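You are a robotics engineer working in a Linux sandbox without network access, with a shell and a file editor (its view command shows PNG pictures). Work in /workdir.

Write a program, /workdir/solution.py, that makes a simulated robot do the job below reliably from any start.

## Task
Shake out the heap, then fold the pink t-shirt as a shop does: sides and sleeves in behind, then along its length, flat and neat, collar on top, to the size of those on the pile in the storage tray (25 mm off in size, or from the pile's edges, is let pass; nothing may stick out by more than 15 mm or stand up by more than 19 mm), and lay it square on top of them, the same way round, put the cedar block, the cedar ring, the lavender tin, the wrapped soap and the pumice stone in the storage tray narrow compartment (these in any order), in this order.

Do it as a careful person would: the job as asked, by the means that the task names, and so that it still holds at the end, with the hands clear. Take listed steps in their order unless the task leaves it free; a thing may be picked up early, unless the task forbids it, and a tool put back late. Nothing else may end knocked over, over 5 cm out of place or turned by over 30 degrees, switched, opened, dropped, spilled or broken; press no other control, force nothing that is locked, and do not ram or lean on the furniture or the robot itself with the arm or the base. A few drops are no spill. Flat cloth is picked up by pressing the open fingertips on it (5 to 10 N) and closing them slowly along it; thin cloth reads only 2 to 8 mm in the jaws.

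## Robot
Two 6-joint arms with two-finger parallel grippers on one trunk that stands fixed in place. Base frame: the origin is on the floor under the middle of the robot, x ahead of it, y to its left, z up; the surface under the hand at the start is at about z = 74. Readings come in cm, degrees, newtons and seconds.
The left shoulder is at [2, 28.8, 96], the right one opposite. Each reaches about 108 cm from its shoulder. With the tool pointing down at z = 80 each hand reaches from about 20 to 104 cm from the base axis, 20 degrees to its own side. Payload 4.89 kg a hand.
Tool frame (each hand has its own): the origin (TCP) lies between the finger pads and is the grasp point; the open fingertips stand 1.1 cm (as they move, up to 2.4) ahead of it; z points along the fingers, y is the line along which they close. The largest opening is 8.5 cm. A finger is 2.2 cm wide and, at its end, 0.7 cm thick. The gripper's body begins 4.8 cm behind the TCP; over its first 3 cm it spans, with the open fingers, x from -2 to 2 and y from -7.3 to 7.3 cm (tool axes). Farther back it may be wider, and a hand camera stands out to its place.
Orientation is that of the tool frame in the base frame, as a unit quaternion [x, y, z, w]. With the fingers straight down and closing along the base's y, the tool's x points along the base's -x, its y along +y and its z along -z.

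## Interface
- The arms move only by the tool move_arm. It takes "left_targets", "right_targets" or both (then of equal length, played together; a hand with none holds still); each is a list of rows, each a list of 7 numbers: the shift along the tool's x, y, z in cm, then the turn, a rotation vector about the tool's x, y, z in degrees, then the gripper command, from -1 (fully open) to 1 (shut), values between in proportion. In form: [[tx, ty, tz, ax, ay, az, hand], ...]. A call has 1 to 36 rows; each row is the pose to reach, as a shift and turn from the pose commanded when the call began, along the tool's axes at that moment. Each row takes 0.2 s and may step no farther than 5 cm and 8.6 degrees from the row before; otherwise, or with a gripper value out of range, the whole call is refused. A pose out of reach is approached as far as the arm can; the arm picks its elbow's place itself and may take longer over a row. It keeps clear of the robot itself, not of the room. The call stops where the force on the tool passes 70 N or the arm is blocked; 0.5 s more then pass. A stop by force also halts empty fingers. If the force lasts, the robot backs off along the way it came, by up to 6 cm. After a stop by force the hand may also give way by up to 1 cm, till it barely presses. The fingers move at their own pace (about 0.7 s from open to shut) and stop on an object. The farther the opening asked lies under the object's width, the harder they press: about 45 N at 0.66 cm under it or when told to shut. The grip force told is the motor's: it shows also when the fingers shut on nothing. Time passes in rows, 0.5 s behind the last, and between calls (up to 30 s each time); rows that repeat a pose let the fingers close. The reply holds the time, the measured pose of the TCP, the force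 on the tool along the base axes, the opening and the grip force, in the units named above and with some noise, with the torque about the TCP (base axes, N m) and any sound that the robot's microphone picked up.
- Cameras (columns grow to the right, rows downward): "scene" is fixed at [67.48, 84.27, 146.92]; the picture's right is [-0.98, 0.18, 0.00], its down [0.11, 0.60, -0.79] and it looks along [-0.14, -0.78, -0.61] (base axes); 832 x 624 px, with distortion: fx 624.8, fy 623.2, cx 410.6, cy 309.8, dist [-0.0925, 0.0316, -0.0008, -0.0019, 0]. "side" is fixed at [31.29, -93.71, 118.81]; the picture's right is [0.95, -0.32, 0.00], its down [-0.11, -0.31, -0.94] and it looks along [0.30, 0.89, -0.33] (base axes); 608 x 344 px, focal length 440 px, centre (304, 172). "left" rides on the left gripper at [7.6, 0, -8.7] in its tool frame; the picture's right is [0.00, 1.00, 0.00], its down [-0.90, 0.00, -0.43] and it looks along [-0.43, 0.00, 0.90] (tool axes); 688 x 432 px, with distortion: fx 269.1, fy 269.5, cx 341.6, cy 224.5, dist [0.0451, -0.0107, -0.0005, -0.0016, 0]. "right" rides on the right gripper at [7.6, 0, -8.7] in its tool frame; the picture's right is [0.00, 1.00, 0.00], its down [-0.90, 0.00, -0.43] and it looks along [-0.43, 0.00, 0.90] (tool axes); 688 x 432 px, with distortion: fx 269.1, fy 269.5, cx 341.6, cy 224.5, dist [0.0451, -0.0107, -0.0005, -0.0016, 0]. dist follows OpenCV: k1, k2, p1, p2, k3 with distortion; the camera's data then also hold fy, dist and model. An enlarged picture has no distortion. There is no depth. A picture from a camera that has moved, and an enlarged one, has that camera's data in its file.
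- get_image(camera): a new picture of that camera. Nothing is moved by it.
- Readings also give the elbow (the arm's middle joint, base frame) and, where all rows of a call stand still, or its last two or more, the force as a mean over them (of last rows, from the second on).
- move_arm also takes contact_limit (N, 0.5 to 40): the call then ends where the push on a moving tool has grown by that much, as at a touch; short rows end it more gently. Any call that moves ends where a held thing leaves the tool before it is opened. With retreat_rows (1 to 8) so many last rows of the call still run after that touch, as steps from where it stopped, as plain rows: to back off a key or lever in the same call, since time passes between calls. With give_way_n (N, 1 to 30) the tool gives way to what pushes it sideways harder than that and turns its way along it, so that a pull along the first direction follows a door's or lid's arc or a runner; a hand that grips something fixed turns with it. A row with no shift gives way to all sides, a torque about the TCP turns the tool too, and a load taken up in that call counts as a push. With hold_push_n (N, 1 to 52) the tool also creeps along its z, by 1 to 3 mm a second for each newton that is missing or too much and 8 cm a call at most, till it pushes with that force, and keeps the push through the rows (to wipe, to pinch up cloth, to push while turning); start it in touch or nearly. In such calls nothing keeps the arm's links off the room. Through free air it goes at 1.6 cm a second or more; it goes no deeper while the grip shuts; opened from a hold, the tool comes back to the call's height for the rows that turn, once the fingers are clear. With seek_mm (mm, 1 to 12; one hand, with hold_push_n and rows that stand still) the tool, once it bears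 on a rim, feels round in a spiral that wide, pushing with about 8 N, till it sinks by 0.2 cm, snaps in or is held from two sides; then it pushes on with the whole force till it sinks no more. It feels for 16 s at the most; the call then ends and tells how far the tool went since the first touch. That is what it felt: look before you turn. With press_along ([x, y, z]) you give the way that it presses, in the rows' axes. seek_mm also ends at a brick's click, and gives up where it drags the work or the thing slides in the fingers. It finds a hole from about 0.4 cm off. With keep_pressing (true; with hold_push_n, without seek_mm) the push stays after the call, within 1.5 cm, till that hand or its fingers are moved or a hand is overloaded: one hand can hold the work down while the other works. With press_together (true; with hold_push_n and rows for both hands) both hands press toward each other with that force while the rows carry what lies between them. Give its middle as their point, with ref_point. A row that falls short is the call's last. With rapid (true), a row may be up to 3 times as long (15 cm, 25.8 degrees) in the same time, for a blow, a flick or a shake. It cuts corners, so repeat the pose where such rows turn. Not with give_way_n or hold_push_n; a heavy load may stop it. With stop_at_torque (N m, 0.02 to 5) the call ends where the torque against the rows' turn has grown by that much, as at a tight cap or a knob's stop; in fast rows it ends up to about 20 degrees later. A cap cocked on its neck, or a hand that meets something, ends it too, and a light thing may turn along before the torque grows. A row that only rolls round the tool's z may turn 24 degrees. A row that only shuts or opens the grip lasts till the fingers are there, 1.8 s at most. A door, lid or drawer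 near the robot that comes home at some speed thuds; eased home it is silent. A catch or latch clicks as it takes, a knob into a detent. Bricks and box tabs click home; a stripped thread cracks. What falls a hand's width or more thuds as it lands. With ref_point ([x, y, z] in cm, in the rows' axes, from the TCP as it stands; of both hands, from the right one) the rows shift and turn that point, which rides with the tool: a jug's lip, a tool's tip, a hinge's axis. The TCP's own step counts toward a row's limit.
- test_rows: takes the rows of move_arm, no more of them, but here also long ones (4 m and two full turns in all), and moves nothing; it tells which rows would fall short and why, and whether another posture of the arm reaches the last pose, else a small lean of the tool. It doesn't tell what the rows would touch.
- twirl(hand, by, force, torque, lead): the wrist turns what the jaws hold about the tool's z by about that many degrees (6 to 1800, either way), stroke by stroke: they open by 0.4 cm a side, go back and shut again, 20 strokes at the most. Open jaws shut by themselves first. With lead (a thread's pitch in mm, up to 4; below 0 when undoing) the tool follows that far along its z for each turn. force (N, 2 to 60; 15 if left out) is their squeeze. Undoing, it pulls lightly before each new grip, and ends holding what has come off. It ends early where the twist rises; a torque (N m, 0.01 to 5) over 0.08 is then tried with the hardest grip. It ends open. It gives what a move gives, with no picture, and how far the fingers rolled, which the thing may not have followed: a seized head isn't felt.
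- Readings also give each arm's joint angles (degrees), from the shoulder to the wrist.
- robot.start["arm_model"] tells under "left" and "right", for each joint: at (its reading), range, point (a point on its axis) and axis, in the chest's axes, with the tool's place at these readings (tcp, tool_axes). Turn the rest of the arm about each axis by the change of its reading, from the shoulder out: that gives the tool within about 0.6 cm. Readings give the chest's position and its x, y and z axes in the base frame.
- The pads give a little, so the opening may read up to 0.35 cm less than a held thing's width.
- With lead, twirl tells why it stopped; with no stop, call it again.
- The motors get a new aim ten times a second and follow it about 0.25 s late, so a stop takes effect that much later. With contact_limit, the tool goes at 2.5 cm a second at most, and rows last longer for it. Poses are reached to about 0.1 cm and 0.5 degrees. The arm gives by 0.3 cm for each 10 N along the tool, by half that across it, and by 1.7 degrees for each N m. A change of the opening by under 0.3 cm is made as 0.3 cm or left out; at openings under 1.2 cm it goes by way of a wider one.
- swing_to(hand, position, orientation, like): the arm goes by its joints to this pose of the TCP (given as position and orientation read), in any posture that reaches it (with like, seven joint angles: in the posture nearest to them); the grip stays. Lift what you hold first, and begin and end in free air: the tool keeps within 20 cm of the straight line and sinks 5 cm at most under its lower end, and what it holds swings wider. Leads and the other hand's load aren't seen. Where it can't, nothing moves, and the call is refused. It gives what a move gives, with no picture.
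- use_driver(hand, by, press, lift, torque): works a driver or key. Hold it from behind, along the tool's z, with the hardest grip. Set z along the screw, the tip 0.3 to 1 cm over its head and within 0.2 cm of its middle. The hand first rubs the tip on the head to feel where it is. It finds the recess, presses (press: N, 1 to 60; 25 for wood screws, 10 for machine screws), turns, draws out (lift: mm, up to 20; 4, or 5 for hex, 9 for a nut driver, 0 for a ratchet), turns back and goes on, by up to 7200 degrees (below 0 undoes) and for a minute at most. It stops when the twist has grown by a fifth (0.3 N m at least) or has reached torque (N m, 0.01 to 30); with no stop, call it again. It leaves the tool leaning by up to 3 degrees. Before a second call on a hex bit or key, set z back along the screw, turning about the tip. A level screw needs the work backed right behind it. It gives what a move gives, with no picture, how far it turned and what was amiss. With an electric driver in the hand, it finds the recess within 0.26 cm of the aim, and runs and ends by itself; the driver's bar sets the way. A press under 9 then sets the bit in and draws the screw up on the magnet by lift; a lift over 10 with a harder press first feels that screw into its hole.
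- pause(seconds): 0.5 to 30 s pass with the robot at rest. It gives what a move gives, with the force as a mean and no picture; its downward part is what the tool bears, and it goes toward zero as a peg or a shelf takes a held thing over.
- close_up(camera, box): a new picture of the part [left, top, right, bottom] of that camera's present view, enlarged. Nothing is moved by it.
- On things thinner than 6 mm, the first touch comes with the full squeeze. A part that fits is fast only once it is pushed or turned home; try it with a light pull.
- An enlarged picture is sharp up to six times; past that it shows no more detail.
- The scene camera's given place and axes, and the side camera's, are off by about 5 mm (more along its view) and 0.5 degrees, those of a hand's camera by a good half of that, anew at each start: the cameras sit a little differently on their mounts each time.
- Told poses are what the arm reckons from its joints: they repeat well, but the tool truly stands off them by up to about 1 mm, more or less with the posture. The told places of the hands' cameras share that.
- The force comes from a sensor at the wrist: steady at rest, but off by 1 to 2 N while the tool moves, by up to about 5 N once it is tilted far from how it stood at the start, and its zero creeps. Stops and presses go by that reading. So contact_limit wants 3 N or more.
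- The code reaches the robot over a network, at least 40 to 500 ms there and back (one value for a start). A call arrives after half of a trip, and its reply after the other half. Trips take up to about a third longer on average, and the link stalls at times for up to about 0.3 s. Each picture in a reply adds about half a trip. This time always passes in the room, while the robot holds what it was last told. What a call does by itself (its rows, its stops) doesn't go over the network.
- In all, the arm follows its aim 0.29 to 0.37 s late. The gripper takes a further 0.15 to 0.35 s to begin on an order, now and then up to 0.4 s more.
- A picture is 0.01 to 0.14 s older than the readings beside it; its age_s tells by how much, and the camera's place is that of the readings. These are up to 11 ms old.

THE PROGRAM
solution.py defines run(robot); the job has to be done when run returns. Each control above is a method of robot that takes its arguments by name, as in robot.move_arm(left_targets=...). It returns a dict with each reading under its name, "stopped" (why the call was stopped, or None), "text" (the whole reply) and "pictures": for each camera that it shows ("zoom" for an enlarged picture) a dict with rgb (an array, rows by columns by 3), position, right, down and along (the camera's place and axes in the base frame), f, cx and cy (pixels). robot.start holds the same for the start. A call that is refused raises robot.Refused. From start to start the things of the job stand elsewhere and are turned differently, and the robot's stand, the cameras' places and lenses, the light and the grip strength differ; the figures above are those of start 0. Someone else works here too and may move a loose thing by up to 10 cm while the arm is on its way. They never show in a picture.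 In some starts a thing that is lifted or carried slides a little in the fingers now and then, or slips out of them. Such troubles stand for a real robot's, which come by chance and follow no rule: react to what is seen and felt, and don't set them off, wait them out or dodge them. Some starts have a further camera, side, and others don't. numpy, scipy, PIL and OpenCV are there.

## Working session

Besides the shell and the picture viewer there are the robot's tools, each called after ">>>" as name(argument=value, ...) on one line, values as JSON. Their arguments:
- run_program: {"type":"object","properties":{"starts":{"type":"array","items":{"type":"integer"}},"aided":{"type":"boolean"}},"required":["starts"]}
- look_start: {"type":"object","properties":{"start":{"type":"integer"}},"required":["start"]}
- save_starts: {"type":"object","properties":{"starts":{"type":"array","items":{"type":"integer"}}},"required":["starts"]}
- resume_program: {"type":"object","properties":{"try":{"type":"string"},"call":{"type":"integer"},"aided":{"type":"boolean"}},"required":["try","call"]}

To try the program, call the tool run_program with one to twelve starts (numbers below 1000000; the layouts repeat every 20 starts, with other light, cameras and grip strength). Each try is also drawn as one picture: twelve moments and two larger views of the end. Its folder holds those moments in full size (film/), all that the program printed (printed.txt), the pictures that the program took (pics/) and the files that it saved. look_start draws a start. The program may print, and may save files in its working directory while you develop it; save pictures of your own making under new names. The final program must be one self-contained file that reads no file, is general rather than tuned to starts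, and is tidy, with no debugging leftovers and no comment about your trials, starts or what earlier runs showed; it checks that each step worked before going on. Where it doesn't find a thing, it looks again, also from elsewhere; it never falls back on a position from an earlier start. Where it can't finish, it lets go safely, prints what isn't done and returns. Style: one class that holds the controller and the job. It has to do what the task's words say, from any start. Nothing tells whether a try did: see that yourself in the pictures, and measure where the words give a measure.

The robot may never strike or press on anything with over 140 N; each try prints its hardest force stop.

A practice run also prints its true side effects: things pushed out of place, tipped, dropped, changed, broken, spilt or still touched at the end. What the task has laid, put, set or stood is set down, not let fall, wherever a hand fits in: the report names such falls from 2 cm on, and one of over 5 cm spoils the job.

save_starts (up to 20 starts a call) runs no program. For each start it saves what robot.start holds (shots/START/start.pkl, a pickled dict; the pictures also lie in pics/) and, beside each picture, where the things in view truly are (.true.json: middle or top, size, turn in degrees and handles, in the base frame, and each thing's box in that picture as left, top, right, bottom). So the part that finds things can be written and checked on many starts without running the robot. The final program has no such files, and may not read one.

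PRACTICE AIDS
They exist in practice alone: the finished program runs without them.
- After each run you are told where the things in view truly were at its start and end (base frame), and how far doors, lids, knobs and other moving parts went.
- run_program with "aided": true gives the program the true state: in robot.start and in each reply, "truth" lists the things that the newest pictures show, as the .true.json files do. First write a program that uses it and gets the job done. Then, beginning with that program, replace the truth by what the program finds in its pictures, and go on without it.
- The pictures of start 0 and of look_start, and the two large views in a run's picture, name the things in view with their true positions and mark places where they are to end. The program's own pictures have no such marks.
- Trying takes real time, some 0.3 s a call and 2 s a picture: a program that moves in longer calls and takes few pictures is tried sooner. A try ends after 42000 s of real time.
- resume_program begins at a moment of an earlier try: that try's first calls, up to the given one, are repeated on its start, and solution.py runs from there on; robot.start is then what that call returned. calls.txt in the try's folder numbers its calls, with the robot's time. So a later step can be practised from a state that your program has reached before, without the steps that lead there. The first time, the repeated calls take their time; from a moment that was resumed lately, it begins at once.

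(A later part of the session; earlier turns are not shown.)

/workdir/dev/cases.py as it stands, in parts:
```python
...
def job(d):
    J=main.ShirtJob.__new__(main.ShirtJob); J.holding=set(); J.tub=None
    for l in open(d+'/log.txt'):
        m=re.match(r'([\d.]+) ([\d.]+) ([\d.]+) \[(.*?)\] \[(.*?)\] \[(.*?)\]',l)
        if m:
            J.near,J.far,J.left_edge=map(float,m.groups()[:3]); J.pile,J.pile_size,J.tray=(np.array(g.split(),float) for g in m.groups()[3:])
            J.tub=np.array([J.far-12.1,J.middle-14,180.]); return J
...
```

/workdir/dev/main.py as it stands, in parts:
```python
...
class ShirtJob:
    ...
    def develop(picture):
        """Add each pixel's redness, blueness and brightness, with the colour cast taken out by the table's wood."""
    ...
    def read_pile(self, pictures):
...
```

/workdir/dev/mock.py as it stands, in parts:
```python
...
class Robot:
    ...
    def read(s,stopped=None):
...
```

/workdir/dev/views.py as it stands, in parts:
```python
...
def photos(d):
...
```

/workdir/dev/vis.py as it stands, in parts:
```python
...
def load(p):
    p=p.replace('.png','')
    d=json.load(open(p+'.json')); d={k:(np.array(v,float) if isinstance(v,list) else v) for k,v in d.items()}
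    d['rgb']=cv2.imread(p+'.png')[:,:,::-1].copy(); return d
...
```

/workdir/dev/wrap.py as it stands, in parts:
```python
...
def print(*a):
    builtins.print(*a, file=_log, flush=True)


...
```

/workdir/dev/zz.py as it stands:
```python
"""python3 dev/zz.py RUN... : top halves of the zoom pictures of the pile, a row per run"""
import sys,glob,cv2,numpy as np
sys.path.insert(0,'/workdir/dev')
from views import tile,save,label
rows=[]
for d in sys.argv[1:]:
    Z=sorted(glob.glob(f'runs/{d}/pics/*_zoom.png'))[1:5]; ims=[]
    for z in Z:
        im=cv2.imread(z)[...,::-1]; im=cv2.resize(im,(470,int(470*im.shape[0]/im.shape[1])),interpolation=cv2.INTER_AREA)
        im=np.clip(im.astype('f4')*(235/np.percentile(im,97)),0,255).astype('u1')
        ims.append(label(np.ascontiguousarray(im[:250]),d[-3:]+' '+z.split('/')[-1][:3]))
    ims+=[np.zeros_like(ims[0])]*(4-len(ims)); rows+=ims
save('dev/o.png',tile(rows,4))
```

```bash
cd /workdir; for s in 121 124 126 128 138; do echo == $s; awk '/> fold_hem/{p=1} /good/{if(p)exit} p' runs/019_start$s/log.txt | grep -v "photo\|view_cloth\|end_of\|find_pile\|view_pile" | awk '/> lay_on_pile/{q=1} /> draw_sh|> pat_fold/{q=0} {if(/T \(/){t=$0; if(q||/xx/)print} else if(/> lay_on_pile/){print t; print} else if(/judge_pile/&&/</){print t; print} else if(q&&/ c[0-9]/)print}' | cut -c1-210 | head -22; done
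```

```text
== 121
        T ([43.6 28.7 75.8] [29.4 27.2 75.0] [42.7 23.2 74.5] [36.1 17.2 76.6] [40.2 33.9 74.2]) {'centre': [38.1, 15.0, 75.3], 'top_z': 78.8, 'lies_open': 0.29}
> lay_on_pile ([37.0 16.2 89.8] [37.2 28.5] <(348, 364)> <(348, 364, 2)>) 
   9421s c344.5 #148 n10   | l [48.7 27.7 92.0 0.0 -11.8 0.0] e0.1 F[-0.1 0.0 0.0] w8.5 g0 | r [26.2 27.6 91.8 -0.5 -0.5 -0.3] e0.3 F[-0.2 0.1 -1.0] w8.53 g0 
   9452s c346.5 #149 n7   | l [48.6 28.7 73.6 -0.5 -11.8 -4.2] e0.1 F[0.1 -0.5 2.0] w8.53 g1 | r [26.3 28.8 73.6 -0.3 0.2 -4.4] e0.1 F[-0.1 0.6 1.0] w8.53 g0 
        T ([43.6 28.7 75.9] [29.4 27.2 74.9] [42.7 23.2 74.5] [36.1 17.2 76.6] [40.2 33.9 74.2]) {'centre': [38.1, 15.0, 75.2], 'top_z': 78.8, 'lies_open': 0.29}
   9643s c350.6 #150 n13 {hold_push_n:9}  | l [48.5 25.1 74.8 0.0 -12.0 -10.7] e0.2 F[-0.4 2.0 6.5] w1.76 g1 | r [26.2 25.0 74.5 0.1 0.4 -10.6] e0.5 F[-0.1 0.9 5.3] w1.76 g4 
        T ([43.6 26.3 77.7] [29.4 25.3 75.2] [42.5 22.5 74.4] [36.1 16.8 76.6] [39.7 28.2 74.8]) {'centre': [38.1, 14.4, 75.3], 'top_z': 78.7, 'lies_open': 0.25}
   9821s c352.6 #151 n1   | l [48.5 24.9 74.9 0.1 -12.3 -10.9] e0.2 F[-0.5 0.0 8.5] w1.04 g24 | r [26.2 25.0 74.6 0.0 0.5 -10.8] e0.1 F[0.9 -0.1 8.7] w1.08 g26 
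        T ([43.6 26.0 77.9] [29.3 25.2 75.4] [42.5 22.5 74.4] [36.1 16.8 76.6] [39.7 27.9 74.9]) {'centre': [38.1, 14.4, 75.3], 'top_z': 78.7, 'lies_open': 0.24}
   10147s c360.4 #152 n35   | l [26.3 -24.6 108.9 84.3 -22.3 -7.1] e0.5 F[-0.1 -2.3 -0.4] w0.86 g19 | r [24.6 -47.6 108.8 84.2 -12.7 22.2] e0.6 F[0.8 2.2 -1.0] w0.86 g21 
        T ([26.8 -30.4 111.3] [25.4 -44.5 110.2] [25.7 -32.4 103.0] [29.2 -36.8 97.8] [23.8 -33.8 110.0]) {'centre': [26.4, -36.0, 96.8], 'top_z': 112.3, 'lies_open': 0.06}
   10323s c364.4 #154 n16   | l [53.3 -26.9 80.4 84.6 -22.0 -1.5] e0.2 F[-2.0 -1.3 2.3] w0.94 g21 | r [51.2 -49.8 80.4 85.0 -24.9 2.4] e0.2 F[-2.2 2.1 0.1] w0.94 g21 
        T ([54.0 -32.9 82.2] [51.8 -46.4 80.9] [46.4 -34.1 80.1] [40.6 -37.6 78.9] [50.6 -36.1 81.8]) {'centre': [40.9, -37.2, 80.2], 'top_z': 83.9, 'lies_open': 0.23}
        T ([54.0 -32.9 82.2] [51.8 -46.4 80.9] [46.4 -34.1 80.1] [40.6 -37.6 78.9] [50.6 -36.1 81.8]) {'centre': [40.9, -37.2, 80.2], 'top_z': 83.9, 'lies_open': 0.23}
   10420s c367.0 #156 n6   | l [55.2 -26.8 91.9 84.5 -15.0 -5.9] e0.1 F[-0.5 0.2 -0.2] w4.0 g0 | r [53.2 -50.1 92.0 84.7 -24.7 0.5] e0.1 F[-0.4 0.4 -1.9] w4.0 g0 
        T ([55.7 -33.2 79.5] [52.8 -46.4 79.8] [46.3 -34.1 80.1] [40.5 -37.6 78.9] [57.8 -36.5 78.6]) {'centre': [41.0, -37.3, 80.0], 'top_z': 83.7, 'lies_open': 0.26}
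   10448s c369.7 #157 n5   | l [47.9 9.6 99.1 84.5 0.4 0.2] e0.2 F[-0.2 -0.3 -0.1] w4.0 g0 | r [53.3 -50.2 98.0 84.7 -24.7 0.6] e0.1 F[-0.1 -0.2 -1.7] w4.0 g0 
   10453s c371.5 #158 n6   | r [46.2 -27.7 119.6 90.1 -0.1 -9.8] e0.1 F[0.5 0.4 -0.8] w8.53 g0 
   10459s c373.1 #160 n3   | r [39.3 -34.7 119.7 90.1 0.2 -9.4] e0.1 F[1.0 -0.2 -0.6] w8.53 g0 
        T ([55.7 -33.2 79.5] [52.8 -46.4 79.8] [46.3 -34.1 80.1] [40.5 -37.6 78.9] [57.8 -36.5 78.6]) {'centre': [41.0, -37.3, 80.0], 'top_z': 83.7, 'lies_open': 0.26}
< judge_pile ({left:1.7 right:1.5} 2.2 2.8) 
        T ([55.7 -33.2 79.5] [53.0 -46.3 79.6] [46.3 -34.1 80.1] [40.5 -37.6 78.9] [58.1 -36.6 78.6]) {'centre': [41.1, -37.3, 80.0], 'top_z': 83.7, 'lies_open': 0.27}
== 124
        T ([56.2 32.8 76.7] [42.4 32.3 76.5] [55.9 26.4 74.5] [46.9 24.1 75.1] [48.8 39.0 74.2]) {'centre': [50.3, 19.9, 75.1], 'top_z': 78.2, 'lies_open': 0.3}
> lay_on_pile ([49.8 22.0 93.4] [37.1 29.6] <(348, 384)> <(348, 384, 2)>) 
   7823s c306.4 #122 n12   | l [61.2 33.8 92.1 3.2 -11.9 0.1] e0.3 F[-0.4 -0.1 0.0] w8.51 g0 | r [37.7 32.5 92.2 3.4 -0.1 -0.0] e0.3 F[0.6 -0.3 -0.5] w8.51 g0 
   7868s c308.6 #123 n7   | l [60.9 35.0 73.6 3.5 -11.9 -4.4] e0.1 F[0.3 -0.2 1.8] w8.51 g0 | r [38.0 33.6 73.6 3.3 0.3 -4.0] e0.1 F[-0.1 0.3 0.4] w8.51 g0 
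        T ([56.3 32.9 76.6] [42.2 32.2 76.4] [55.9 26.4 74.5] [46.9 24.1 75.1] [48.8 39.0 74.2]) {'centre': [50.3, 19.9, 75.1], 'top_z': 77.8, 'lies_open': 0.3}
   8051s c312.6 #124 n13 {hold_push_n:9}  | l [61.0 31.2 74.7 3.4 -11.3 -10.7] e0.3 F[0.6 1.4 6.6] w1.71 g1 | r [38.3 30.0 74.5 3.8 0.8 -10.8] e0.6 F[0.7 2.4 7.4] w1.57 g5 
        T ([56.2 30.6 77.4] [41.7 29.1 77.8] [55.8 26.2 74.7] [46.9 24.0 75.1] [48.3 33.7 74.7]) {'centre': [50.3, 19.6, 75.2], 'top_z': 78.9, 'lies_open': 0.25}
   8194s c315.0 #125 n1   | l [61.0 31.2 74.7 3.2 -11.1 -11.1] e0.1 F[0.1 0.5 8.1] w0.84 g35 | r [38.2 29.9 74.6 3.6 1.0 -11.0] e0.1 F[0.8 0.6 7.8] w0.87 g36 
        T ([56.2 30.3 77.3] [41.6 28.9 77.6] [55.8 26.2 74.7] [46.8 24.1 75.1] [48.2 33.4 74.8]) {'centre': [50.3, 19.6, 75.2], 'top_z': 78.9, 'lies_open': 0.25}
   8608s c323.7 #126 n35   | l [35.7 -39.1 108.1 90.8 -13.6 -16.2] e1.0 F[0.9 -1.0 -0.6] w0.76 g32 | r [36.1 -62.5 108.3 90.8 -0.5 -0.2] e0.7 F[-0.1 1.0 -1.4] w0.76 g31 
        T ([37.4 -44.0 109.8] [38.1 -58.9 110.1] [34.9 -45.4 101.6] [37.7 -53.4 99.3] [34.1 -52.1 108.2]) {'centre': [36.3, -51.2, 96.3], 'top_z': 112.5, 'lies_open': 0.06}
        T ([37.4 -43.9 109.8] [38.1 -58.9 110.1] [34.8 -45.4 101.6] [37.6 -53.3 99.3] [34.1 -52.1 108.2]) {'centre': [36.2, -51.2, 96.3], 'top_z': 112.5, 'lies_open': 0.06}
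   8836s c328.2 #128 n16   | l [62.0 -38.3 80.5 90.9 0.3 -23.4] e0.2 F[0.2 -2.5 2.1] w0.76 g31 | r [62.4 -62.0 80.6 90.8 -24.7 -0.3] e0.2 F[-1.2 2.1 -0.6] w0.76 g31 
        T ([63.2 -43.0 82.8] [64.8 -58.4 81.1] [56.1 -45.0 79.9] [54.7 -52.8 79.8] [60.1 -51.5 81.6]) {'centre': [51.3, -50.8, 80.0], 'top_z': 84.5, 'lies_open': 0.23}
        T ([63.2 -43.0 82.8] [64.8 -58.4 81.1] [56.1 -45.0 79.9] [54.7 -52.8 79.8] [60.1 -51.5 81.6]) {'centre': [51.3, -50.8, 80.0], 'top_z': 84.5, 'lies_open': 0.23}
   8939s c330.9 #130 n5   | l [62.0 -36.2 91.9 90.9 14.0 -14.3] e0.2 F[1.7 -2.4 -0.6] w4.03 g0 | r [64.6 -62.0 92.0 90.9 -24.7 0.1] e0.1 F[-0.6 0.9 -2.3] w3.95 g0 
        T ([64.9 -43.2 79.0] [65.8 -57.3 78.5] [56.0 -45.0 79.9] [54.6 -52.8 79.9] [69.3 -50.9 78.6]) {'centre': [51.5, -50.8, 79.9], 'top_z': 83.2, 'lies_open': 0.27}
   8974s c333.5 #131 n5   | l [48.0 -3.1 99.0 90.6 0.2 0.0] e0.1 F[0.2 -0.8 0.5] w4.03 g0 | r [64.6 -62.1 97.9 90.9 -24.7 0.1] e0.1 F[-0.6 1.0 -0.9] w3.95 g0 
        T ([65.0 -43.2 79.0] [65.8 -57.3 78.5] [56.0 -45.0 79.9] [54.6 -52.8 79.9] [69.3 -50.9 78.6]) {'centre': [51.5, -50.7, 79.9], 'top_z': 82.8, 'lies_open': 0.28}
   8980s c336.2 #132 n5   | r [56.6 -40.2 119.8 89.8 -0.3 -9.4] e0.2 F[-0.2 0.3 -1.3] w8.51 g0 
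   8985s c337.9 #134 n3   | r [49.5 -47.4 119.7 89.8 0.4 -9.5] e0.1 F[-0.1 -0.1 0.2] w8.51 g0 
        T ([65.0 -43.2 79.0] [65.8 -57.3 78.5] [56.0 -45.0 79.9] [54.6 -52.8 79.9] [69.3 -50.9 78.6]) {'centre': [51.5, -50.7, 79.9], 'top_z': 82.8, 'lies_open': 0.28}
== 126
        T ([53.4 33.7 75.5] [40.8 33.0 76.8] [52.8 26.5 75.0] [43.6 22.8 76.0] [48.0 39.1 74.2]) {'centre': [47.4, 20.2, 75.2], 'top_z': 78.1, 'lies_open': 0.29}
> lay_on_pile ([46.7 22.3 91.0] [36.7 28.6] <(348, 366)> <(348, 366, 2)>) 
   7983s c296.1 #130 n11   | l [57.6 33.6 92.0 0.9 -12.3 0.1] e0.1 F[-0.2 0.7 -0.3] w8.51 g0 | r [35.4 33.2 92.1 1.0 0.1 0.0] e0.3 F[-0.1 -0.2 -0.2] w8.51 g0 
   8028s c298.2 #131 n7   | l [57.7 34.6 73.6 1.0 -11.8 -4.6] e0.1 F[0.0 0.6 0.9] w8.51 g0 | r [35.7 34.3 73.6 1.0 -0.1 -3.9] e0.1 F[-0.3 -0.6 1.2] w8.51 g0 
        T ([53.4 33.7 75.4] [40.7 33.0 76.8] [52.8 26.5 75.0] [43.6 22.8 76.0] [48.0 39.1 74.2]) {'centre': [47.4, 20.2, 75.1], 'top_z': 77.9, 'lies_open': 0.29}
   8210s c302.1 #132 n13 {hold_push_n:9}  | l [57.7 31.0 74.8 0.9 -11.8 -10.7] e0.2 F[-0.9 3.6 7.3] w1.77 g5 | r [35.7 30.6 74.5 1.0 0.3 -11.0] e0.5 F[0.2 1.8 6.4] w1.6 g3 
        T ([53.6 32.0 77.4] [40.9 30.7 77.6] [52.7 26.5 75.0] [43.6 22.7 76.0] [48.5 34.2 74.5]) {'centre': [47.5, 20.0, 75.2], 'top_z': 78.9, 'lies_open': 0.25}
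   8340s c304.5 #133 n1   | l [57.6 30.9 74.8 0.9 -11.8 -10.8] e0.1 F[-2.0 0.4 9.4] w1.08 g36 | r [35.8 30.6 74.6 0.8 0.3 -11.2] e0.1 F[0.9 0.1 7.8] w0.84 g30 
        T ([53.5 31.7 77.6] [40.9 30.4 77.7] [52.7 26.5 75.0] [43.6 22.7 76.0] [48.4 33.8 74.8]) {'centre': [47.5, 20.0, 75.2], 'top_z': 79.0, 'lies_open': 0.25}
   8736s c312.2 #134 n35   | l [37.3 -25.5 108.1 84.2 -6.9 -1.8] e0.5 F[0.0 -0.4 -0.9] w0.97 g31 | r [35.5 -48.0 108.0 84.3 -0.1 0.2] e0.8 F[-0.1 0.5 -1.0] w0.8 g28 
        T ([37.5 -30.1 110.3] [37.3 -42.6 110.3] [36.3 -30.6 101.4] [37.5 -39.2 98.0] [34.2 -34.8 108.0]) {'centre': [36.6, -36.0, 96.3], 'top_z': 112.4, 'lies_open': 0.06}
        T ([37.5 -30.1 110.3] [37.3 -42.6 110.3] [36.3 -30.6 101.4] [37.5 -39.2 98.0] [34.2 -34.8 108.0]) {'centre': [36.6, -36.0, 96.3], 'top_z': 112.4, 'lies_open': 0.06}
   8940s c316.2 #136 n16   | l [63.3 -28.0 80.5 84.5 -9.9 -10.6] e0.2 F[-3.3 0.9 3.6] w1.01 g32 | r [61.2 -50.3 80.5 84.4 -24.9 2.2] e0.1 F[0.0 0.8 1.3] w0.8 g28 
        T ([63.8 -32.2 83.3] [64.1 -45.2 81.5] [56.8 -32.8 79.9] [52.7 -40.4 78.9] [60.4 -37.3 81.7]) {'centre': [51.5, -37.4, 80.1], 'top_z': 84.8, 'lies_open': 0.23}
   9049s c319.2 #138 n5   | l [64.1 -27.0 91.7 84.8 0.8 -8.5] e0.3 F[0.0 -0.1 -0.9] w3.95 g0 | r [63.4 -50.5 91.9 85.0 -24.8 0.1] e0.1 F[0.1 0.0 1.2] w4.01 g0 
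        T ([66.6 -33.3 79.7] [64.8 -45.1 79.8] [56.7 -32.8 80.0] [52.7 -40.4 78.9] [61.6 -37.8 80.4]) {'centre': [51.6, -37.5, 80.0], 'top_z': 85.6, 'lies_open': 0.24}
   9070s c321.2 #139 n6   | l [48.1 9.3 99.1 84.7 -0.0 -0.2] e0.1 F[0.2 0.0 -0.5] w3.95 g0 | r [63.4 -50.5 98.0 85.0 -24.8 0.1] e0.1 F[0.0 -0.7 1.0] w4.01 g0 
   9075s c323.1 #140 n5   | r [56.9 -28.2 119.7 89.8 -0.3 -9.7] e0.1 F[-0.5 -0.6 0.9] w8.47 g0 
   9082s c324.5 #142 n3   | r [49.8 -35.2 119.6 89.8 -0.0 -9.2] e0.1 F[-0.5 -0.8 1.0] w8.47 g0 
        T ([66.6 -33.3 79.7] [64.8 -45.1 79.8] [56.7 -32.8 80.0] [52.7 -40.4 78.9] [61.6 -37.8 80.4]) {'centre': [51.6, -37.5, 80.0], 'top_z': 85.6, 'lies_open': 0.24}
< judge_pile ({left:5.5 right:2.7} 1.8 2.2) 
        T ([66.7 -33.4 79.4] [64.7 -45.0 79.4] [56.9 -32.7 80.0] [52.7 -40.4 78.9] [69.3 -38.3 78.6]) {'centre': [52.0, -37.5, 79.9], 'top_z': 83.1, 'lies_open': 0.26}
== 128
        T ([57.8 33.6 76.2] [40.7 32.9 76.2] [54.5 26.5 75.0] [50.6 22.1 76.7] [48.9 38.5 74.2]) {'centre': [49.1, 19.8, 75.2], 'top_z': 78.6, 'lies_open': 0.3}
> lay_on_pile ([48.1 21.8 91.2] [36.3 29.2] <(348, 378)> <(348, 378, 2)>) 
   8702s c341.4 #130 n12   | l [59.9 33.0 92.1 1.3 -11.8 0.3] e0.1 F[-0.1 -0.2 0.6] w8.5 g0 | r [36.9 32.4 91.9 1.1 -0.1 -0.0] e0.2 F[0.3 -1.7 0.6] w8.47 g0 
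   8752s c343.9 #131 n7   | l [60.0 34.0 73.5 1.3 -11.8 -4.5] e0.1 F[0.0 0.3 2.4] w8.5 g0 | r [37.0 33.6 73.6 1.1 0.3 -4.4] e0.1 F[0.0 -0.9 0.7] w8.47 g0 
        T ([57.9 33.5 75.9] [40.8 32.9 76.2] [54.5 26.5 75.0] [50.6 22.1 76.7] [48.9 38.5 74.2]) {'centre': [49.1, 19.8, 75.2], 'top_z': 78.0, 'lies_open': 0.3}
   8905s c347.5 #132 n13 {hold_push_n:9}  | l [59.8 30.3 74.7 1.3 -11.7 -11.1] e0.3 F[0.1 2.2 5.7] w1.61 g6 | r [37.0 29.9 74.5 1.4 0.7 -10.5] e0.5 F[0.7 1.7 7.1] w1.75 g4 
        T ([57.4 30.6 77.6] [40.8 29.8 77.4] [54.2 26.2 75.3] [50.5 22.1 76.6] [48.0 34.0 74.9]) {'centre': [49.0, 19.5, 75.3], 'top_z': 78.9, 'lies_open': 0.25}
   9029s c350.2 #133 n1   | l [59.8 30.2 74.8 1.3 -11.9 -11.1] e0.1 F[1.0 0.7 7.9] w1.12 g25 | r [37.1 29.8 74.6 1.2 0.6 -10.5] e0.2 F[1.3 -2.0 10.8] w0.91 g28 
        T ([57.5 30.5 77.7] [40.8 29.7 77.6] [54.2 26.2 75.2] [50.5 22.1 76.6] [47.9 33.5 75.3]) {'centre': [49.0, 19.5, 75.3], 'top_z': 79.2, 'lies_open': 0.25}
   9404s c358.3 #134 n35   | l [35.2 -37.5 107.8 88.6 -13.3 -14.7] e0.7 F[0.5 -0.5 -0.5] w1.01 g20 | r [35.3 -61.0 108.2 88.9 -0.6 -0.2] e0.2 F[-0.6 -0.1 0.0] w0.8 g26 
        T ([35.8 -39.7 110.7] [36.6 -57.1 111.1] [34.2 -44.3 100.3] [37.4 -46.8 97.3] [32.8 -49.5 109.4]) {'centre': [35.3, -49.3, 96.3], 'top_z': 112.8, 'lies_open': 0.05}
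        T ([35.8 -39.8 110.6] [36.6 -57.1 111.1] [34.3 -44.3 100.3] [37.4 -46.8 97.3] [32.8 -49.5 109.3]) {'centre': [35.4, -49.4, 96.3], 'top_z': 112.8, 'lies_open': 0.06}
   9635s c363.1 #136 n16   | l [61.5 -38.0 80.5 89.3 -1.2 -21.9] e0.1 F[-1.9 -1.0 2.2] w1.05 g22 | r [61.3 -61.6 80.6 88.9 -24.6 0.1] e0.3 F[-2.4 -0.6 0.2] w0.8 g26 
        T ([61.6 -39.9 83.6] [63.6 -57.8 82.7] [54.0 -45.1 79.8] [52.9 -48.4 78.9] [59.1 -50.0 82.6]) {'centre': [50.7, -49.7, 80.2], 'top_z': 84.8, 'lies_open': 0.24}
        T ([61.6 -39.9 83.6] [63.6 -57.8 82.7] [54.0 -45.1 79.8] [52.9 -48.4 78.9] [59.0 -50.0 82.6]) {'centre': [50.7, -49.7, 80.1], 'top_z': 84.8, 'lies_open': 0.24}
   9834s c366.4 #138 n6   | l [61.6 -36.2 91.9 88.9 12.2 -14.4] e0.1 F[-0.7 -0.7 -0.2] w3.99 g0 | r [63.4 -61.7 91.9 89.0 -24.5 0.0] e0.1 F[-1.3 -2.3 0.3] w3.99 g0 
        T ([65.3 -40.6 80.1] [65.4 -57.3 79.1] [53.9 -45.1 79.8] [52.9 -48.4 78.9] [61.2 -50.0 81.2]) {'centre': [50.9, -49.7, 79.9], 'top_z': 85.3, 'lies_open': 0.26}
   9861s c368.6 #139 n5   | l [47.8 -2.3 99.1 89.0 0.1 -0.2] e0.2 F[0.1 -0.2 0.2] w3.99 g0 | r [63.4 -61.7 98.0 89.0 -24.6 0.1] e0.1 F[-0.5 -1.8 -0.3] w3.99 g0 
   9864s c370.6 #140 n5   | r [55.8 -39.8 119.8 90.2 0.1 -9.3] e0.1 F[-0.3 -2.3 0.3] w8.5 g0 
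   9873s c372.7 #142 n3   | r [48.9 -46.8 119.7 89.7 -0.5 -9.6] e0.0 F[-0.8 -0.5 0.3] w8.5 g0 
        T ([65.3 -40.6 80.1] [65.4 -57.3 79.1] [53.9 -45.1 79.8] [52.9 -48.4 78.9] [61.2 -50.0 81.2]) {'centre': [50.9, -49.7, 79.9], 'top_z': 85.3, 'lies_open': 0.26}
< judge_pile ({left:4.2 right:2.4} 1.7 2.0) 
== 138
        T ([55.7 32.4 75.7] [38.1 31.5 76.6] [51.6 26.4 74.5] [46.2 22.1 75.3] [48.3 38.3 74.2]) {'centre': [47.5, 19.3, 75.2], 'top_z': 79.6, 'lies_open': 0.3}
> lay_on_pile ([46.8 21.4 90.8] [38.0 30.0] <(352, 372)> <(352, 372, 2)>) 
   7906s c309.2 #131 n11   | l [58.4 33.2 91.9 0.6 -12.0 -0.2] e0.1 F[0.1 0.7 -0.5] w8.53 g0 | r [35.1 32.9 92.0 0.9 -0.2 -0.1] e0.1 F[-0.4 -0.2 -0.6] w8.53 g0 
   7943s c311.3 #132 n7   | l [58.4 34.3 73.6 0.7 -11.8 -4.4] e0.1 F[0.0 -0.2 1.7] w8.53 g0 | r [35.2 34.1 73.6 0.6 0.3 -4.4] e0.1 F[0.0 0.0 0.6] w8.53 g0 
        T ([55.7 32.5 75.4] [38.0 31.5 76.2] [51.6 26.4 74.5] [46.2 22.1 75.3] [48.3 38.3 74.2]) {'centre': [47.5, 19.4, 75.1], 'top_z': 79.6, 'lies_open': 0.3}
   8118s c315.1 #133 n13 {hold_push_n:9}  | l [58.4 30.6 74.7 1.2 -11.6 -10.6] e0.3 F[1.1 3.0 6.2] w1.64 g6 | r [35.2 30.4 74.6 0.7 0.2 -10.3] e0.5 F[0.7 2.0 8.3] w1.6 g7 
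        T ([55.8 30.2 76.5] [37.9 30.5 76.0] [51.6 26.1 74.5] [46.1 22.0 75.3] [47.9 33.8 74.9]) {'centre': [47.4, 19.0, 75.2], 'top_z': 79.5, 'lies_open': 0.26}
   8220s c317.2 #134 n1   | l [58.4 30.4 74.8 1.0 -11.7 -10.9] e0.2 F[0.5 -0.8 10.3] w0.84 g31 | r [35.2 30.4 74.7 0.9 0.2 -10.4] e0.1 F[0.1 1.9 10.2] w0.8 g21 
        T ([55.9 30.4 76.6] [37.9 30.2 76.2] [51.6 26.1 74.5] [46.1 22.0 75.3] [47.9 33.0 75.2]) {'centre': [47.4, 19.0, 75.2], 'top_z': 79.5, 'lies_open': 0.26}
   8583s c325.0 #135 n35   | l [33.4 -26.8 109.3 93.2 -12.3 -4.0] e0.6 F[0.6 -0.5 -0.9] w0.71 g29 | r [34.7 -50.5 109.7 92.9 -0.1 -0.4] e0.2 F[-0.2 1.4 -0.5] w0.71 g18 
        T ([34.1 -29.5 110.4] [35.6 -47.5 110.4] [33.1 -35.1 101.4] [34.9 -38.9 98.1] [32.1 -37.7 110.5]) {'centre': [34.2, -38.4, 96.6], 'top_z': 113.4, 'lies_open': 0.06}
        T ([34.1 -29.5 110.4] [35.6 -47.5 110.4] [33.1 -35.1 101.4] [34.9 -38.9 98.1] [32.1 -37.7 110.5]) {'centre': [34.2, -38.4, 96.6], 'top_z': 113.4, 'lies_open': 0.06}
   8768s c329.1 #137 n16   | l [60.9 -25.1 80.6 93.4 -16.1 -7.6] e0.2 F[-0.7 -0.4 2.6] w0.76 g30 | r [62.2 -48.7 80.4 93.7 -25.2 -1.4] e0.3 F[-0.4 1.9 1.5] w0.71 g18 
        T ([61.9 -27.8 81.8] [63.1 -45.7 80.5] [54.3 -33.7 80.1] [51.7 -38.3 79.4] [60.3 -36.0 82.4]) {'centre': [49.9, -37.4, 80.1], 'top_z': 84.5, 'lies_open': 0.24}
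        T ([61.9 -27.7 81.6] [63.1 -45.7 80.5] [54.3 -33.7 80.1] [51.7 -38.3 79.4] [60.3 -36.0 82.3]) {'centre': [49.9, -37.4, 80.0], 'top_z': 84.5, 'lies_open': 0.24}
   8889s c331.9 #139 n6   | l [62.3 -24.4 91.7 93.3 -6.2 -7.4] e0.3 F[0.8 0.0 -0.6] w3.97 g0 | r [64.3 -48.6 91.9 93.8 -24.8 -0.3] e0.1 F[1.0 0.7 -0.1] w4.03 g0 
        T ([63.3 -28.1 80.0] [63.6 -45.7 79.7] [54.2 -33.7 80.2] [51.7 -38.3 79.4] [66.7 -35.1 78.9]) {'centre': [49.9, -37.4, 80.0], 'top_z': 83.9, 'lies_open': 0.27}
   8915s c334.4 #140 n5   | l [48.1 9.3 99.0 93.4 0.0 -0.0] e0.1 F[0.5 0.0 0.0] w3.97 g0 | r [64.4 -48.8 98.0 93.8 -24.8 -0.3] e0.2 F[1.1 0.3 0.2] w4.03 g0 
        T ([63.3 -28.1 80.0] [63.6 -45.7 79.7] [54.2 -33.7 80.2] [51.7 -38.3 79.4] [66.7 -35.1 78.8]) {'centre': [49.9, -37.4, 80.0], 'top_z': 83.9, 'lies_open': 0.27}
   8919s c336.1 #141 n5   | r [55.5 -27.6 119.9 89.8 -0.3 -9.2] e0.2 F[-0.3 -0.4 0.0] w8.48 g0 
   8924s c337.6 #143 n3   | r [48.5 -34.5 119.6 89.8 -0.0 -9.7] e0.1 F[-0.2 0.0 0.4] w8.48 g0 
        T ([63.3 -28.1 80.0] [63.6 -45.7 79.7] [54.2 -33.7 80.2] [51.7 -38.3 79.4] [66.7 -35.1 78.8]) {'centre': [49.9, -37.4, 80.0], 'top_z': 83.9, 'lies_open': 0.27}
```

```bash
cd /workdir; for d in runs/018_start* runs/019_start*; do echo == $d; awk '/T \(/{t=$0} /> draw_shoulders/{print t; print; q=1; next} q&&/hold_push/{print} q&&/< judge_pile/{print t; print; q=0}' $d/log.txt | cut -c1-215 | head -16; done
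```

```text
== runs/018_start101
== runs/018_start103
        T ([63.9 -32.9 79.6] [65.5 -44.4 78.8] [51.2 -33.1 80.1] [56.8 -37.3 79.2] [66.7 -36.9 78.6]) {'centre': [49.8, -38.9, 79.9], 'top_z': 82.8, 'lies_open': 0.27}
> draw_shoulders ({left:2.8 right:1.3}) 
   10789s c330.6 #141 n12 {hold_push_n:4}  | l [65.6 -28.9 78.7 92.1 4.9 -3.9] e0.6 F[-1.6 0.3 3.2] w0.0 g23 | r [66.4 -48.8 79.1 92.3 -0.3 -0.0] e0.3 F[-1.1 -0.4 2.7] w0.0 g26 
        T ([63.8 -32.9 79.2] [65.6 -44.3 78.8] [51.2 -33.1 80.2] [56.8 -37.3 79.2] [66.8 -37.0 78.6]) {'centre': [49.9, -38.9, 79.8], 'top_z': 82.9, 'lies_open': 0.27}
< judge_pile ({left:2.8 right:0.514} 1.6 2.0) 
        T ([63.8 -32.9 79.2] [65.6 -44.3 78.8] [51.2 -33.1 80.2] [56.8 -37.3 79.2] [66.8 -37.0 78.6]) {'centre': [49.9, -38.9, 79.8], 'top_z': 82.9, 'lies_open': 0.27}
> draw_shoulders ({left:2.8 right:0.514}) 
   11024s c348.2 #153 n12 {hold_push_n:4}  | l [65.5 -28.9 78.7 92.3 4.6 -3.6] e0.6 F[-0.5 -0.2 2.0] w0.0 g23 | r [66.3 -48.9 79.0 92.6 -0.1 -0.1] e0.3 F[-0.5 0.4 3.7] w0.0 g25 
        T ([63.8 -32.9 79.1] [65.6 -44.3 78.8] [51.3 -33.1 80.1] [56.8 -37.3 79.2] [66.8 -37.0 78.6]) {'centre': [50.0, -38.9, 79.8], 'top_z': 82.9, 'lies_open': 0.27}
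< judge_pile ({left:1.3 right:0.764} 1.6 1.8) 
== runs/018_start109
== runs/018_start113
        T ([59.1 -42.5 79.3] [60.1 -55.1 79.7] [46.8 -44.1 79.6] [49.8 -47.3 78.9] [56.7 -48.5 79.9]) {'centre': [45.2, -48.8, 79.9], 'top_z': 85.0, 'lies_open': 0.25}
> draw_shoulders ({left:3.9 right:3.7}) 
   10500s c320.4 #140 n12 {hold_push_n:4}  | l [59.3 -38.0 79.5 94.9 9.6 -9.9] e0.3 F[-0.9 -1.0 3.0] w0.0 g33 | r [61.3 -57.9 79.2 95.2 0.1 0.3] e0.1 F[0.1 -0.3 1.6] w0.0 g32 
        T ([59.3 -42.6 79.2] [60.2 -54.6 79.1] [47.1 -44.0 79.6] [50.0 -47.3 78.9] [63.1 -47.7 79.0]) {'centre': [45.6, -48.7, 79.8], 'top_z': 82.7, 'lies_open': 0.28}
< judge_pile ({left:0.449 right:2.9} 2.0 1.8) 
        T ([59.3 -42.6 79.2] [60.2 -54.6 79.1] [47.1 -44.0 79.6] [50.0 -47.3 78.9] [63.1 -47.7 79.0]) {'centre': [45.6, -48.7, 79.8], 'top_z': 82.7, 'lies_open': 0.28}
> draw_shoulders ({left:0.449 right:2.9}) 
   10819s c338.7 #152 n12 {hold_push_n:4}  | l [60.0 -38.0 79.2 95.1 10.8 -11.3] e0.2 F[0.1 0.4 3.5] w0.0 g33 | r [61.6 -57.9 79.1 94.9 -0.0 0.3] e0.2 F[0.1 -1.0 1.7] w0.0 g33 
        T ([59.3 -42.6 79.2] [60.2 -54.6 79.2] [47.1 -44.0 79.6] [50.0 -47.3 78.9] [63.1 -47.6 79.0]) {'centre': [45.7, -48.7, 79.8], 'top_z': 82.7, 'lies_open': 0.28}
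< judge_pile ({left:0.949 right:1.7} 2.0 1.5) 
== runs/018_start114
== runs/018_start117
        T ([58.7 -38.2 79.7] [59.1 -49.9 80.0] [49.0 -40.2 79.7] [49.5 -48.8 78.9] [55.7 -45.4 79.8]) {'centre': [44.9, -45.4, 79.8], 'top_z': 84.1, 'lies_open': 0.25}
> draw_shoulders ({left:4.1 right:3.6}) 
   11113s c351.5 #141 n12 {hold_push_n:4}  | l [59.3 -34.9 79.5 92.4 6.3 -6.4] e0.2 F[0.0 -0.4 2.3] w0.0 g19 | r [60.8 -54.9 79.2 92.8 0.2 0.2] e0.1 F[-1.2 0.5 1.8] w0.0 g20 
        T ([58.8 -38.2 79.3] [58.9 -49.6 79.7] [49.0 -40.1 79.7] [49.5 -48.8 78.9] [62.3 -45.3 78.6]) {'centre': [45.1, -45.4, 79.8], 'top_z': 82.8, 'lies_open': 0.27}
< judge_pile ({left:0.364 right:1.4} 1.9 2.0) 
== runs/019_start121
        T ([55.7 -33.2 79.5] [52.8 -46.4 79.8] [46.3 -34.1 80.1] [40.5 -37.6 78.9] [57.8 -36.5 78.6]) {'centre': [41.0, -37.3, 80.0], 'top_z': 83.7, 'lies_open': 0.26}
> draw_shoulders ({left:1.7 right:1.5}) 
   10635s c380.8 #167 n12 {hold_push_n:4}  | l [57.5 -29.3 78.6 84.3 -1.2 -0.2] e0.7 F[-0.8 0.9 3.2] w0.0 g21 | r [55.6 -49.2 79.0 84.6 -0.3 0.0] e0.3 F[0.2 0.2 1.9] w0.0 g20 
        T ([55.7 -33.2 79.5] [53.0 -46.3 79.6] [46.3 -34.1 80.1] [40.5 -37.6 78.9] [58.1 -36.6 78.6]) {'centre': [41.1, -37.3, 80.0], 'top_z': 83.7, 'lies_open': 0.27}
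< judge_pile ({left:1.2 right:1.000} 2.0 2.5) 
== runs/019_start124
        T ([65.0 -43.2 79.0] [65.8 -57.3 78.5] [56.0 -45.0 79.9] [54.6 -52.8 79.9] [69.3 -50.9 78.6]) {'centre': [51.5, -50.7, 79.9], 'top_z': 82.8, 'lies_open': 0.28}
> draw_shoulders ({left:2.0 right:-0.299}) 
   9169s c347.0 #141 n12 {hold_push_n:4}  | l [66.6 -40.4 79.2 90.5 20.5 -21.8] e0.2 F[0.7 -2.5 4.3] w0.0 g36 | r [67.6 -60.4 78.6 90.8 0.0 -0.0] e0.7 F[-1.6 -0.4 4.3] w0.0 g34 
        T ([65.0 -43.2 78.9] [65.8 -57.3 78.5] [56.0 -45.0 79.8] [54.6 -52.8 79.9] [69.4 -50.9 78.6]) {'centre': [51.5, -50.7, 79.8], 'top_z': 82.8, 'lies_open': 0.28}
< judge_pile ({left:1.5 right:0.201} 1.8 1.8) 
== runs/019_start126
        T ([66.6 -33.3 79.7] [64.8 -45.1 79.8] [56.7 -32.8 80.0] [52.7 -40.4 78.9] [61.6 -37.8 80.4]) {'centre': [51.6, -37.5, 80.0], 'top_z': 85.6, 'lies_open': 0.24}
> draw_shoulders ({left:5.5 right:2.7}) 
   9313s c332.5 #149 n12 {hold_push_n:4}  | l [65.7 -29.6 79.5 84.2 5.3 -6.2] e0.3 F[-3.3 0.3 3.6] w0.0 g28 | r [65.9 -49.6 78.9 84.2 -0.1 0.2] e0.4 F[-0.5 -0.3 0.6] w0.0 g26 
        T ([66.7 -33.4 79.4] [64.7 -45.0 79.4] [56.9 -32.7 80.0] [52.7 -40.4 78.9] [69.3 -38.3 78.6]) {'centre': [52.0, -37.5, 79.9], 'top_z': 83.1, 'lies_open': 0.26}
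< judge_pile ({left:5.5 right:1.5} 1.8 2.0) 
        T ([66.7 -33.4 79.4] [64.7 -45.0 79.4] [56.9 -32.7 80.0] [52.7 -40.4 78.9] [69.3 -38.3 78.6]) {'centre': [52.0, -37.5, 79.9], 'top_z': 83.1, 'lies_open': 0.26}
> draw_shoulders ({left:5.5 right:1.5}) 
   9641s c349.0 #161 n12 {hold_push_n:4}  | l [65.6 -29.6 79.2 84.6 5.4 -6.1] e0.2 F[-3.5 0.0 2.9] w0.0 g28 | r [65.8 -49.7 78.7 84.4 -0.3 0.2] e0.6 F[-0.7 0.0 1.0] w0.0 g29 
        T ([67.1 -33.6 79.4] [64.8 -45.0 79.2] [57.9 -32.9 80.1] [53.1 -40.3 78.9] [69.3 -38.4 78.6]) {'centre': [52.7, -37.4, 79.9], 'top_z': 83.2, 'lies_open': 0.27}
< judge_pile ({left:-0.276 right:0.974} 2.5 1.8) 
== runs/019_start128
        T ([65.3 -40.6 80.1] [65.4 -57.3 79.1] [53.9 -45.1 79.8] [52.9 -48.4 78.9] [61.2 -50.0 81.2]) {'centre': [50.9, -49.7, 79.9], 'top_z': 85.3, 'lies_open': 0.26}
> draw_shoulders ({left:4.2 right:2.4}) 
   10100s c383.3 #149 n12 {hold_push_n:4}  | l [65.2 -39.9 79.8 88.9 19.2 -20.9] e0.7 F[-1.9 -0.9 2.5] w0.0 g22 | r [66.0 -60.2 79.4 89.0 0.2 -0.0] e0.1 F[-1.7 -1.2 3.1] w0.0 g21 
        T ([65.8 -40.5 79.5] [65.4 -57.3 79.1] [54.2 -45.0 79.8] [53.1 -48.4 78.9] [67.8 -50.0 78.6]) {'centre': [51.2, -49.7, 79.8], 'top_z': 82.9, 'lies_open': 0.28}
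< judge_pile ({left:0.436 right:0.686} 2.0 2.0) 
== runs/019_start131
== runs/019_start138
        T ([63.3 -28.1 80.0] [63.6 -45.7 79.7] [54.2 -33.7 80.2] [51.7 -38.3 79.4] [66.7 -35.1 78.8]) {'centre': [49.9, -37.4, 80.0], 'top_z': 83.9, 'lies_open': 0.27}
> draw_shoulders ({left:2.8 right:1.6}) 
   9131s c346.4 #150 n12 {hold_push_n:4}  | l [65.3 -26.9 78.8 93.3 3.0 -1.6] e0.5 F[0.2 -0.1 0.7] w0.0 g26 | r [66.4 -46.9 78.5 93.5 -0.2 -0.0] e0.8 F[-2.1 -0.3 3.9] w0.0 g26 
        T ([63.4 -28.0 79.6] [63.4 -45.8 79.2] [54.2 -33.7 80.1] [51.7 -38.3 79.4] [66.8 -35.2 78.6]) {'centre': [50.0, -37.4, 79.9], 'top_z': 83.1, 'lies_open': 0.28}
< judge_pile ({left:1.3 right:1.1} 1.9 2.2) 
```

```bash
cd /workdir; cat dev/t21.py; cat > dev/t27.py <<'E'
"""height profiles along the laid shirt at the shoulders"""
from cases import *
from main import *
def pic(J,p): return dict(J.develop({a:b for a,b in load(p).items() if not isinstance(b,str)}),shut=False)
np.set_printoptions(linewidth=220)
for d in sys.argv[1:]:
    d='runs/'+d; J=job(d); P=[p for p in photos(d) if p[0]=='view_pile']
    L=open(d+'/log.txt').read().split('> lay_on_pile')[0]
    m=re.findall(r'< measure_fold \(\[(.*?)\] \[(.*?)\]',L)[-1]; J.pile,J.pile_size=(np.array(g.split(),float) for g in m)
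    P=[P[i:i+2] for i in range(0,len(P)-1,3)][:1+len(re.findall("< judge_pile",open(d+"/log.txt").read()))]
    print(d,'x=',np.arange(4,19))
    for k,(a,b) in enumerate(P):
        if k not in (0,1,len(P)-1): continue
        cloth,h=J.read_pile([pic(J,a[1]),pic(J,b[1])])
        if k==0: level=np.median(h)
        for y in (11,-11):
            print('  ',k,f'{y:3d}',' '.join(f"{np.median(h[s])-level:4.1f}" if (s:=(np.abs(cloth-(x,y))<(.5,1)).all(1)).sum()>4 else '   .' for x in np.arange(4,19)))
E
export PYTHONPATH=$PYTHONPATH:dev; timeout 500 python3 dev/t27.py 019_start121 019_start124 019_start126 019_start128 019_start138 | head -50
```

```text
from cases import *
from main import *
def pic(J,p): return dict(J.develop({a:b for a,b in load(p).items() if not isinstance(b,str)}),shut=False)
ims=[]
for arg in sys.argv[1:]:
    d,ks=arg.split(':'); J=job(d); P=[p for p in photos(d) if p[0]=='view_pile']
    P=[P[i:i+2] for i in range(0,len(P),3)]
    level={'016_start75':77.9,'016_start79':78.8}.get(d[5:])
    if level is None: level=np.median(J.read_pile([pic(J,P[0][0][1]),pic(J,P[0][1][1])])[1])
    for k in map(int,ks.split(',')):
        a,b=P[k]
        pics=[pic(J,a[1]),pic(J,b[1])]; cloth,h=J.read_pile(pics); J.view_pile=lambda:(cloth,h)
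        try: r=J.judge_pile(level); r=np.round([*r[0].values(),*r[1:]],1)
        except RuntimeError as e: r=e
        print(d,a[3],r,"over",np.percentile((np.abs(cloth)-J.size/2).max(1),99.7).round(1),'level %.1f median %.1f max %.1f'%(level,np.median(h)-level,np.percentile(h,99.8)-level))
        local=J.grid((-22,22),(-18,18),.25); H=np.zeros(local.shape[:2]); idx=np.round((cloth-local[0,0])/.25).astype(int); ok=((idx>=0)&(idx<H.shape)).all(1); H[idx[ok,0],idx[ok,1]]=np.maximum(h-level,.3)[ok]
        im=cv2.resize(cv2.applyColorMap(np.clip(H/6*255,0,255).astype('u1'),cv2.COLORMAP_TURBO)[...,::-1].copy(),None,fx=2.5,fy=2.5,interpolation=0)
        fine=J.grid((-22,22),(-18,18),.1)
        u,v,_=J.project(pics[0],J.to_world(J.pile,fine),level+1.5); rgb=cv2.remap(pics[0]['rgb'],u,v,cv2.INTER_CUBIC)
        out=[]
        for i in (rgb,im):
            c=((np.array([[-18.6,-14.3],[18.6,14.3]])-local[0,0])/.1).astype(int)[:,::-1]; cv2.rectangle(i,tuple(c[0].tolist()),tuple(c[1].tolist()),(255,255,255),1); out.append(i[::-1,::-1].copy())
        ims.append(label(np.hstack(out),d[-2:]+a[3]))
save('dev/o.png',tile(ims,2))
runs/019_start121 x= [ 4  5  6  7  8  9 10 11 12 13 14 15 16 17 18]
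   0  11  0.0  0.0  0.0  0.0  0.0  0.0 -0.2  0.0  0.0 -0.2 -0.8 -1.0    .    .    .
   0 -11  0.0  0.0  0.0  0.0  0.0  0.2  0.0  0.0  0.0 -0.2 -0.5 -0.8    .    .    .
   1  11  3.0  2.5  2.5  2.5  2.5  2.5  2.5  2.5  2.2  1.8  0.8    .    .    .    .
   1 -11  2.8  2.5  2.5  2.2  2.5  2.5  2.5  2.5  2.8  2.5  2.0  1.5    .    .    .
   3  11  3.2  3.0  3.0  3.0  3.0  2.8  2.5  2.2  2.2  1.8  1.0  0.2    .    .    .
   3 -11  3.0  2.8  2.8  2.5  2.8  2.8  2.8  2.8  2.8  2.5  2.2  1.8    .    .    .
runs/019_start124 x= [ 4  5  6  7  8  9 10 11 12 13 14 15 16 17 18]
   0  11  0.8  0.5  0.8  0.5  0.0  0.0  0.0  0.2  0.5  0.0 -0.5 -1.0    .    .    .
   0 -11  0.8  0.5  0.0  0.5  0.5  0.2  0.2  0.0  0.0  0.0 -0.2 -0.8    .    .    .
   1  11  3.5  3.2  3.0  3.2  3.2  3.2  3.5  3.5  3.5  3.0  2.2    .    .    .    .
   1 -11  2.5  2.8  2.8  2.8  3.0  3.2  3.2  3.5  3.2  3.2  2.8  2.2  1.2    .    .
   3  11  2.8  2.8  3.2  3.2  3.2  3.0  3.0  3.0  2.8  2.0  1.0  0.2    .    .    .
   3 -11  2.5  2.8  2.8  2.8  2.8  3.0  3.0  3.0  2.8  2.2  2.0  1.8  1.0    .    .
runs/019_start126 x= [ 4  5  6  7  8  9 10 11 12 13 14 15 16 17 18]
   0  11  0.2  0.2  0.2  0.2  0.2  0.2  0.2  0.0  0.2  0.0 -0.5    .    .    .    .
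   0 -11  0.2  0.2  0.2  0.2  0.2  0.2  0.2  0.2  0.2  0.0 -0.5 -0.5    .    .    .
   1  11  2.8  2.8  3.0    .  4.2  4.5  5.5    .    .    .    .    .    .    .    .
   1 -11  2.8  2.8  2.8  3.0  3.0  4.5  5.0  5.2  5.5  5.5    .    .    .    .    .
   4  11  2.5  2.2  2.2  2.2  2.2  2.2  2.5  2.5  2.8  3.0  3.2  3.0  2.8    .    .
   4 -11  2.5  2.5  2.5  2.8  2.8  2.8  2.8  2.8  2.2  2.0  1.8  1.5    .    .    .
runs/019_start128 x= [ 4  5  6  7  8  9 10 11 12 13 14 15 16 17 18]
   0  11  0.0  0.0  0.2  0.2  0.2  0.0  0.0  0.0  0.0 -0.2 -0.5    .    .    .    .
   0 -11  0.2  0.2  0.0  0.2  0.0  0.0  0.0 -0.2 -0.5 -0.5 -0.2 -0.5    .    .    .
   1  11  3.2  2.8  2.8  2.8  3.2  3.8  4.0  3.8  3.8    .    .    .    .    .    .
   1 -11  2.8  2.8  2.5  2.5  2.2  2.5  3.8  4.0  4.0  3.5  3.2    .    .    .    .
   3  11  3.5  3.2  2.8  2.8  2.8  2.8  2.5  2.2  2.2  2.2  2.2  1.8  1.2    .    .
   3 -11  2.2  2.2  2.5  2.5  2.5  2.2  2.0  2.0  2.2  2.5  2.8  2.8  2.0    .    .
runs/019_start138 x= [ 4  5  6  7  8  9 10 11 12 13 14 15 16 17 18]
   0  11  0.2  0.0  0.0  0.2  0.2  0.5  0.5  0.2  0.0  0.0 -0.8 -1.0    .    .    .
   0 -11  0.5  0.2  0.2  0.2  0.2  0.2  0.2  0.2 -0.2 -0.5 -0.5 -0.5    .    .    .
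   1  11  3.0  3.0  3.8  3.8  3.2    .  3.8  4.2  4.8  4.5    .    .    .    .    .
   1 -11  2.8  2.8  2.8  2.5  2.8  3.2  3.2  3.2  2.8  2.0  1.2  0.8    .    .    .
   3  11  3.2  3.0  3.0  3.0  3.0  3.2  3.2  3.2  3.0  2.5  1.2  0.2    .    .    .
   3 -11  2.5  2.5  2.5  2.8  3.0  3.0  3.0  2.8  2.0  1.5  1.2  1.2  0.8    .    .
```

```bash
cd /workdir; export PYTHONPATH=$PYTHONPATH:dev; python3 dev/zz.py 019_start121 019_start124 019_start126 019_start138
```

```text
(no output)
```

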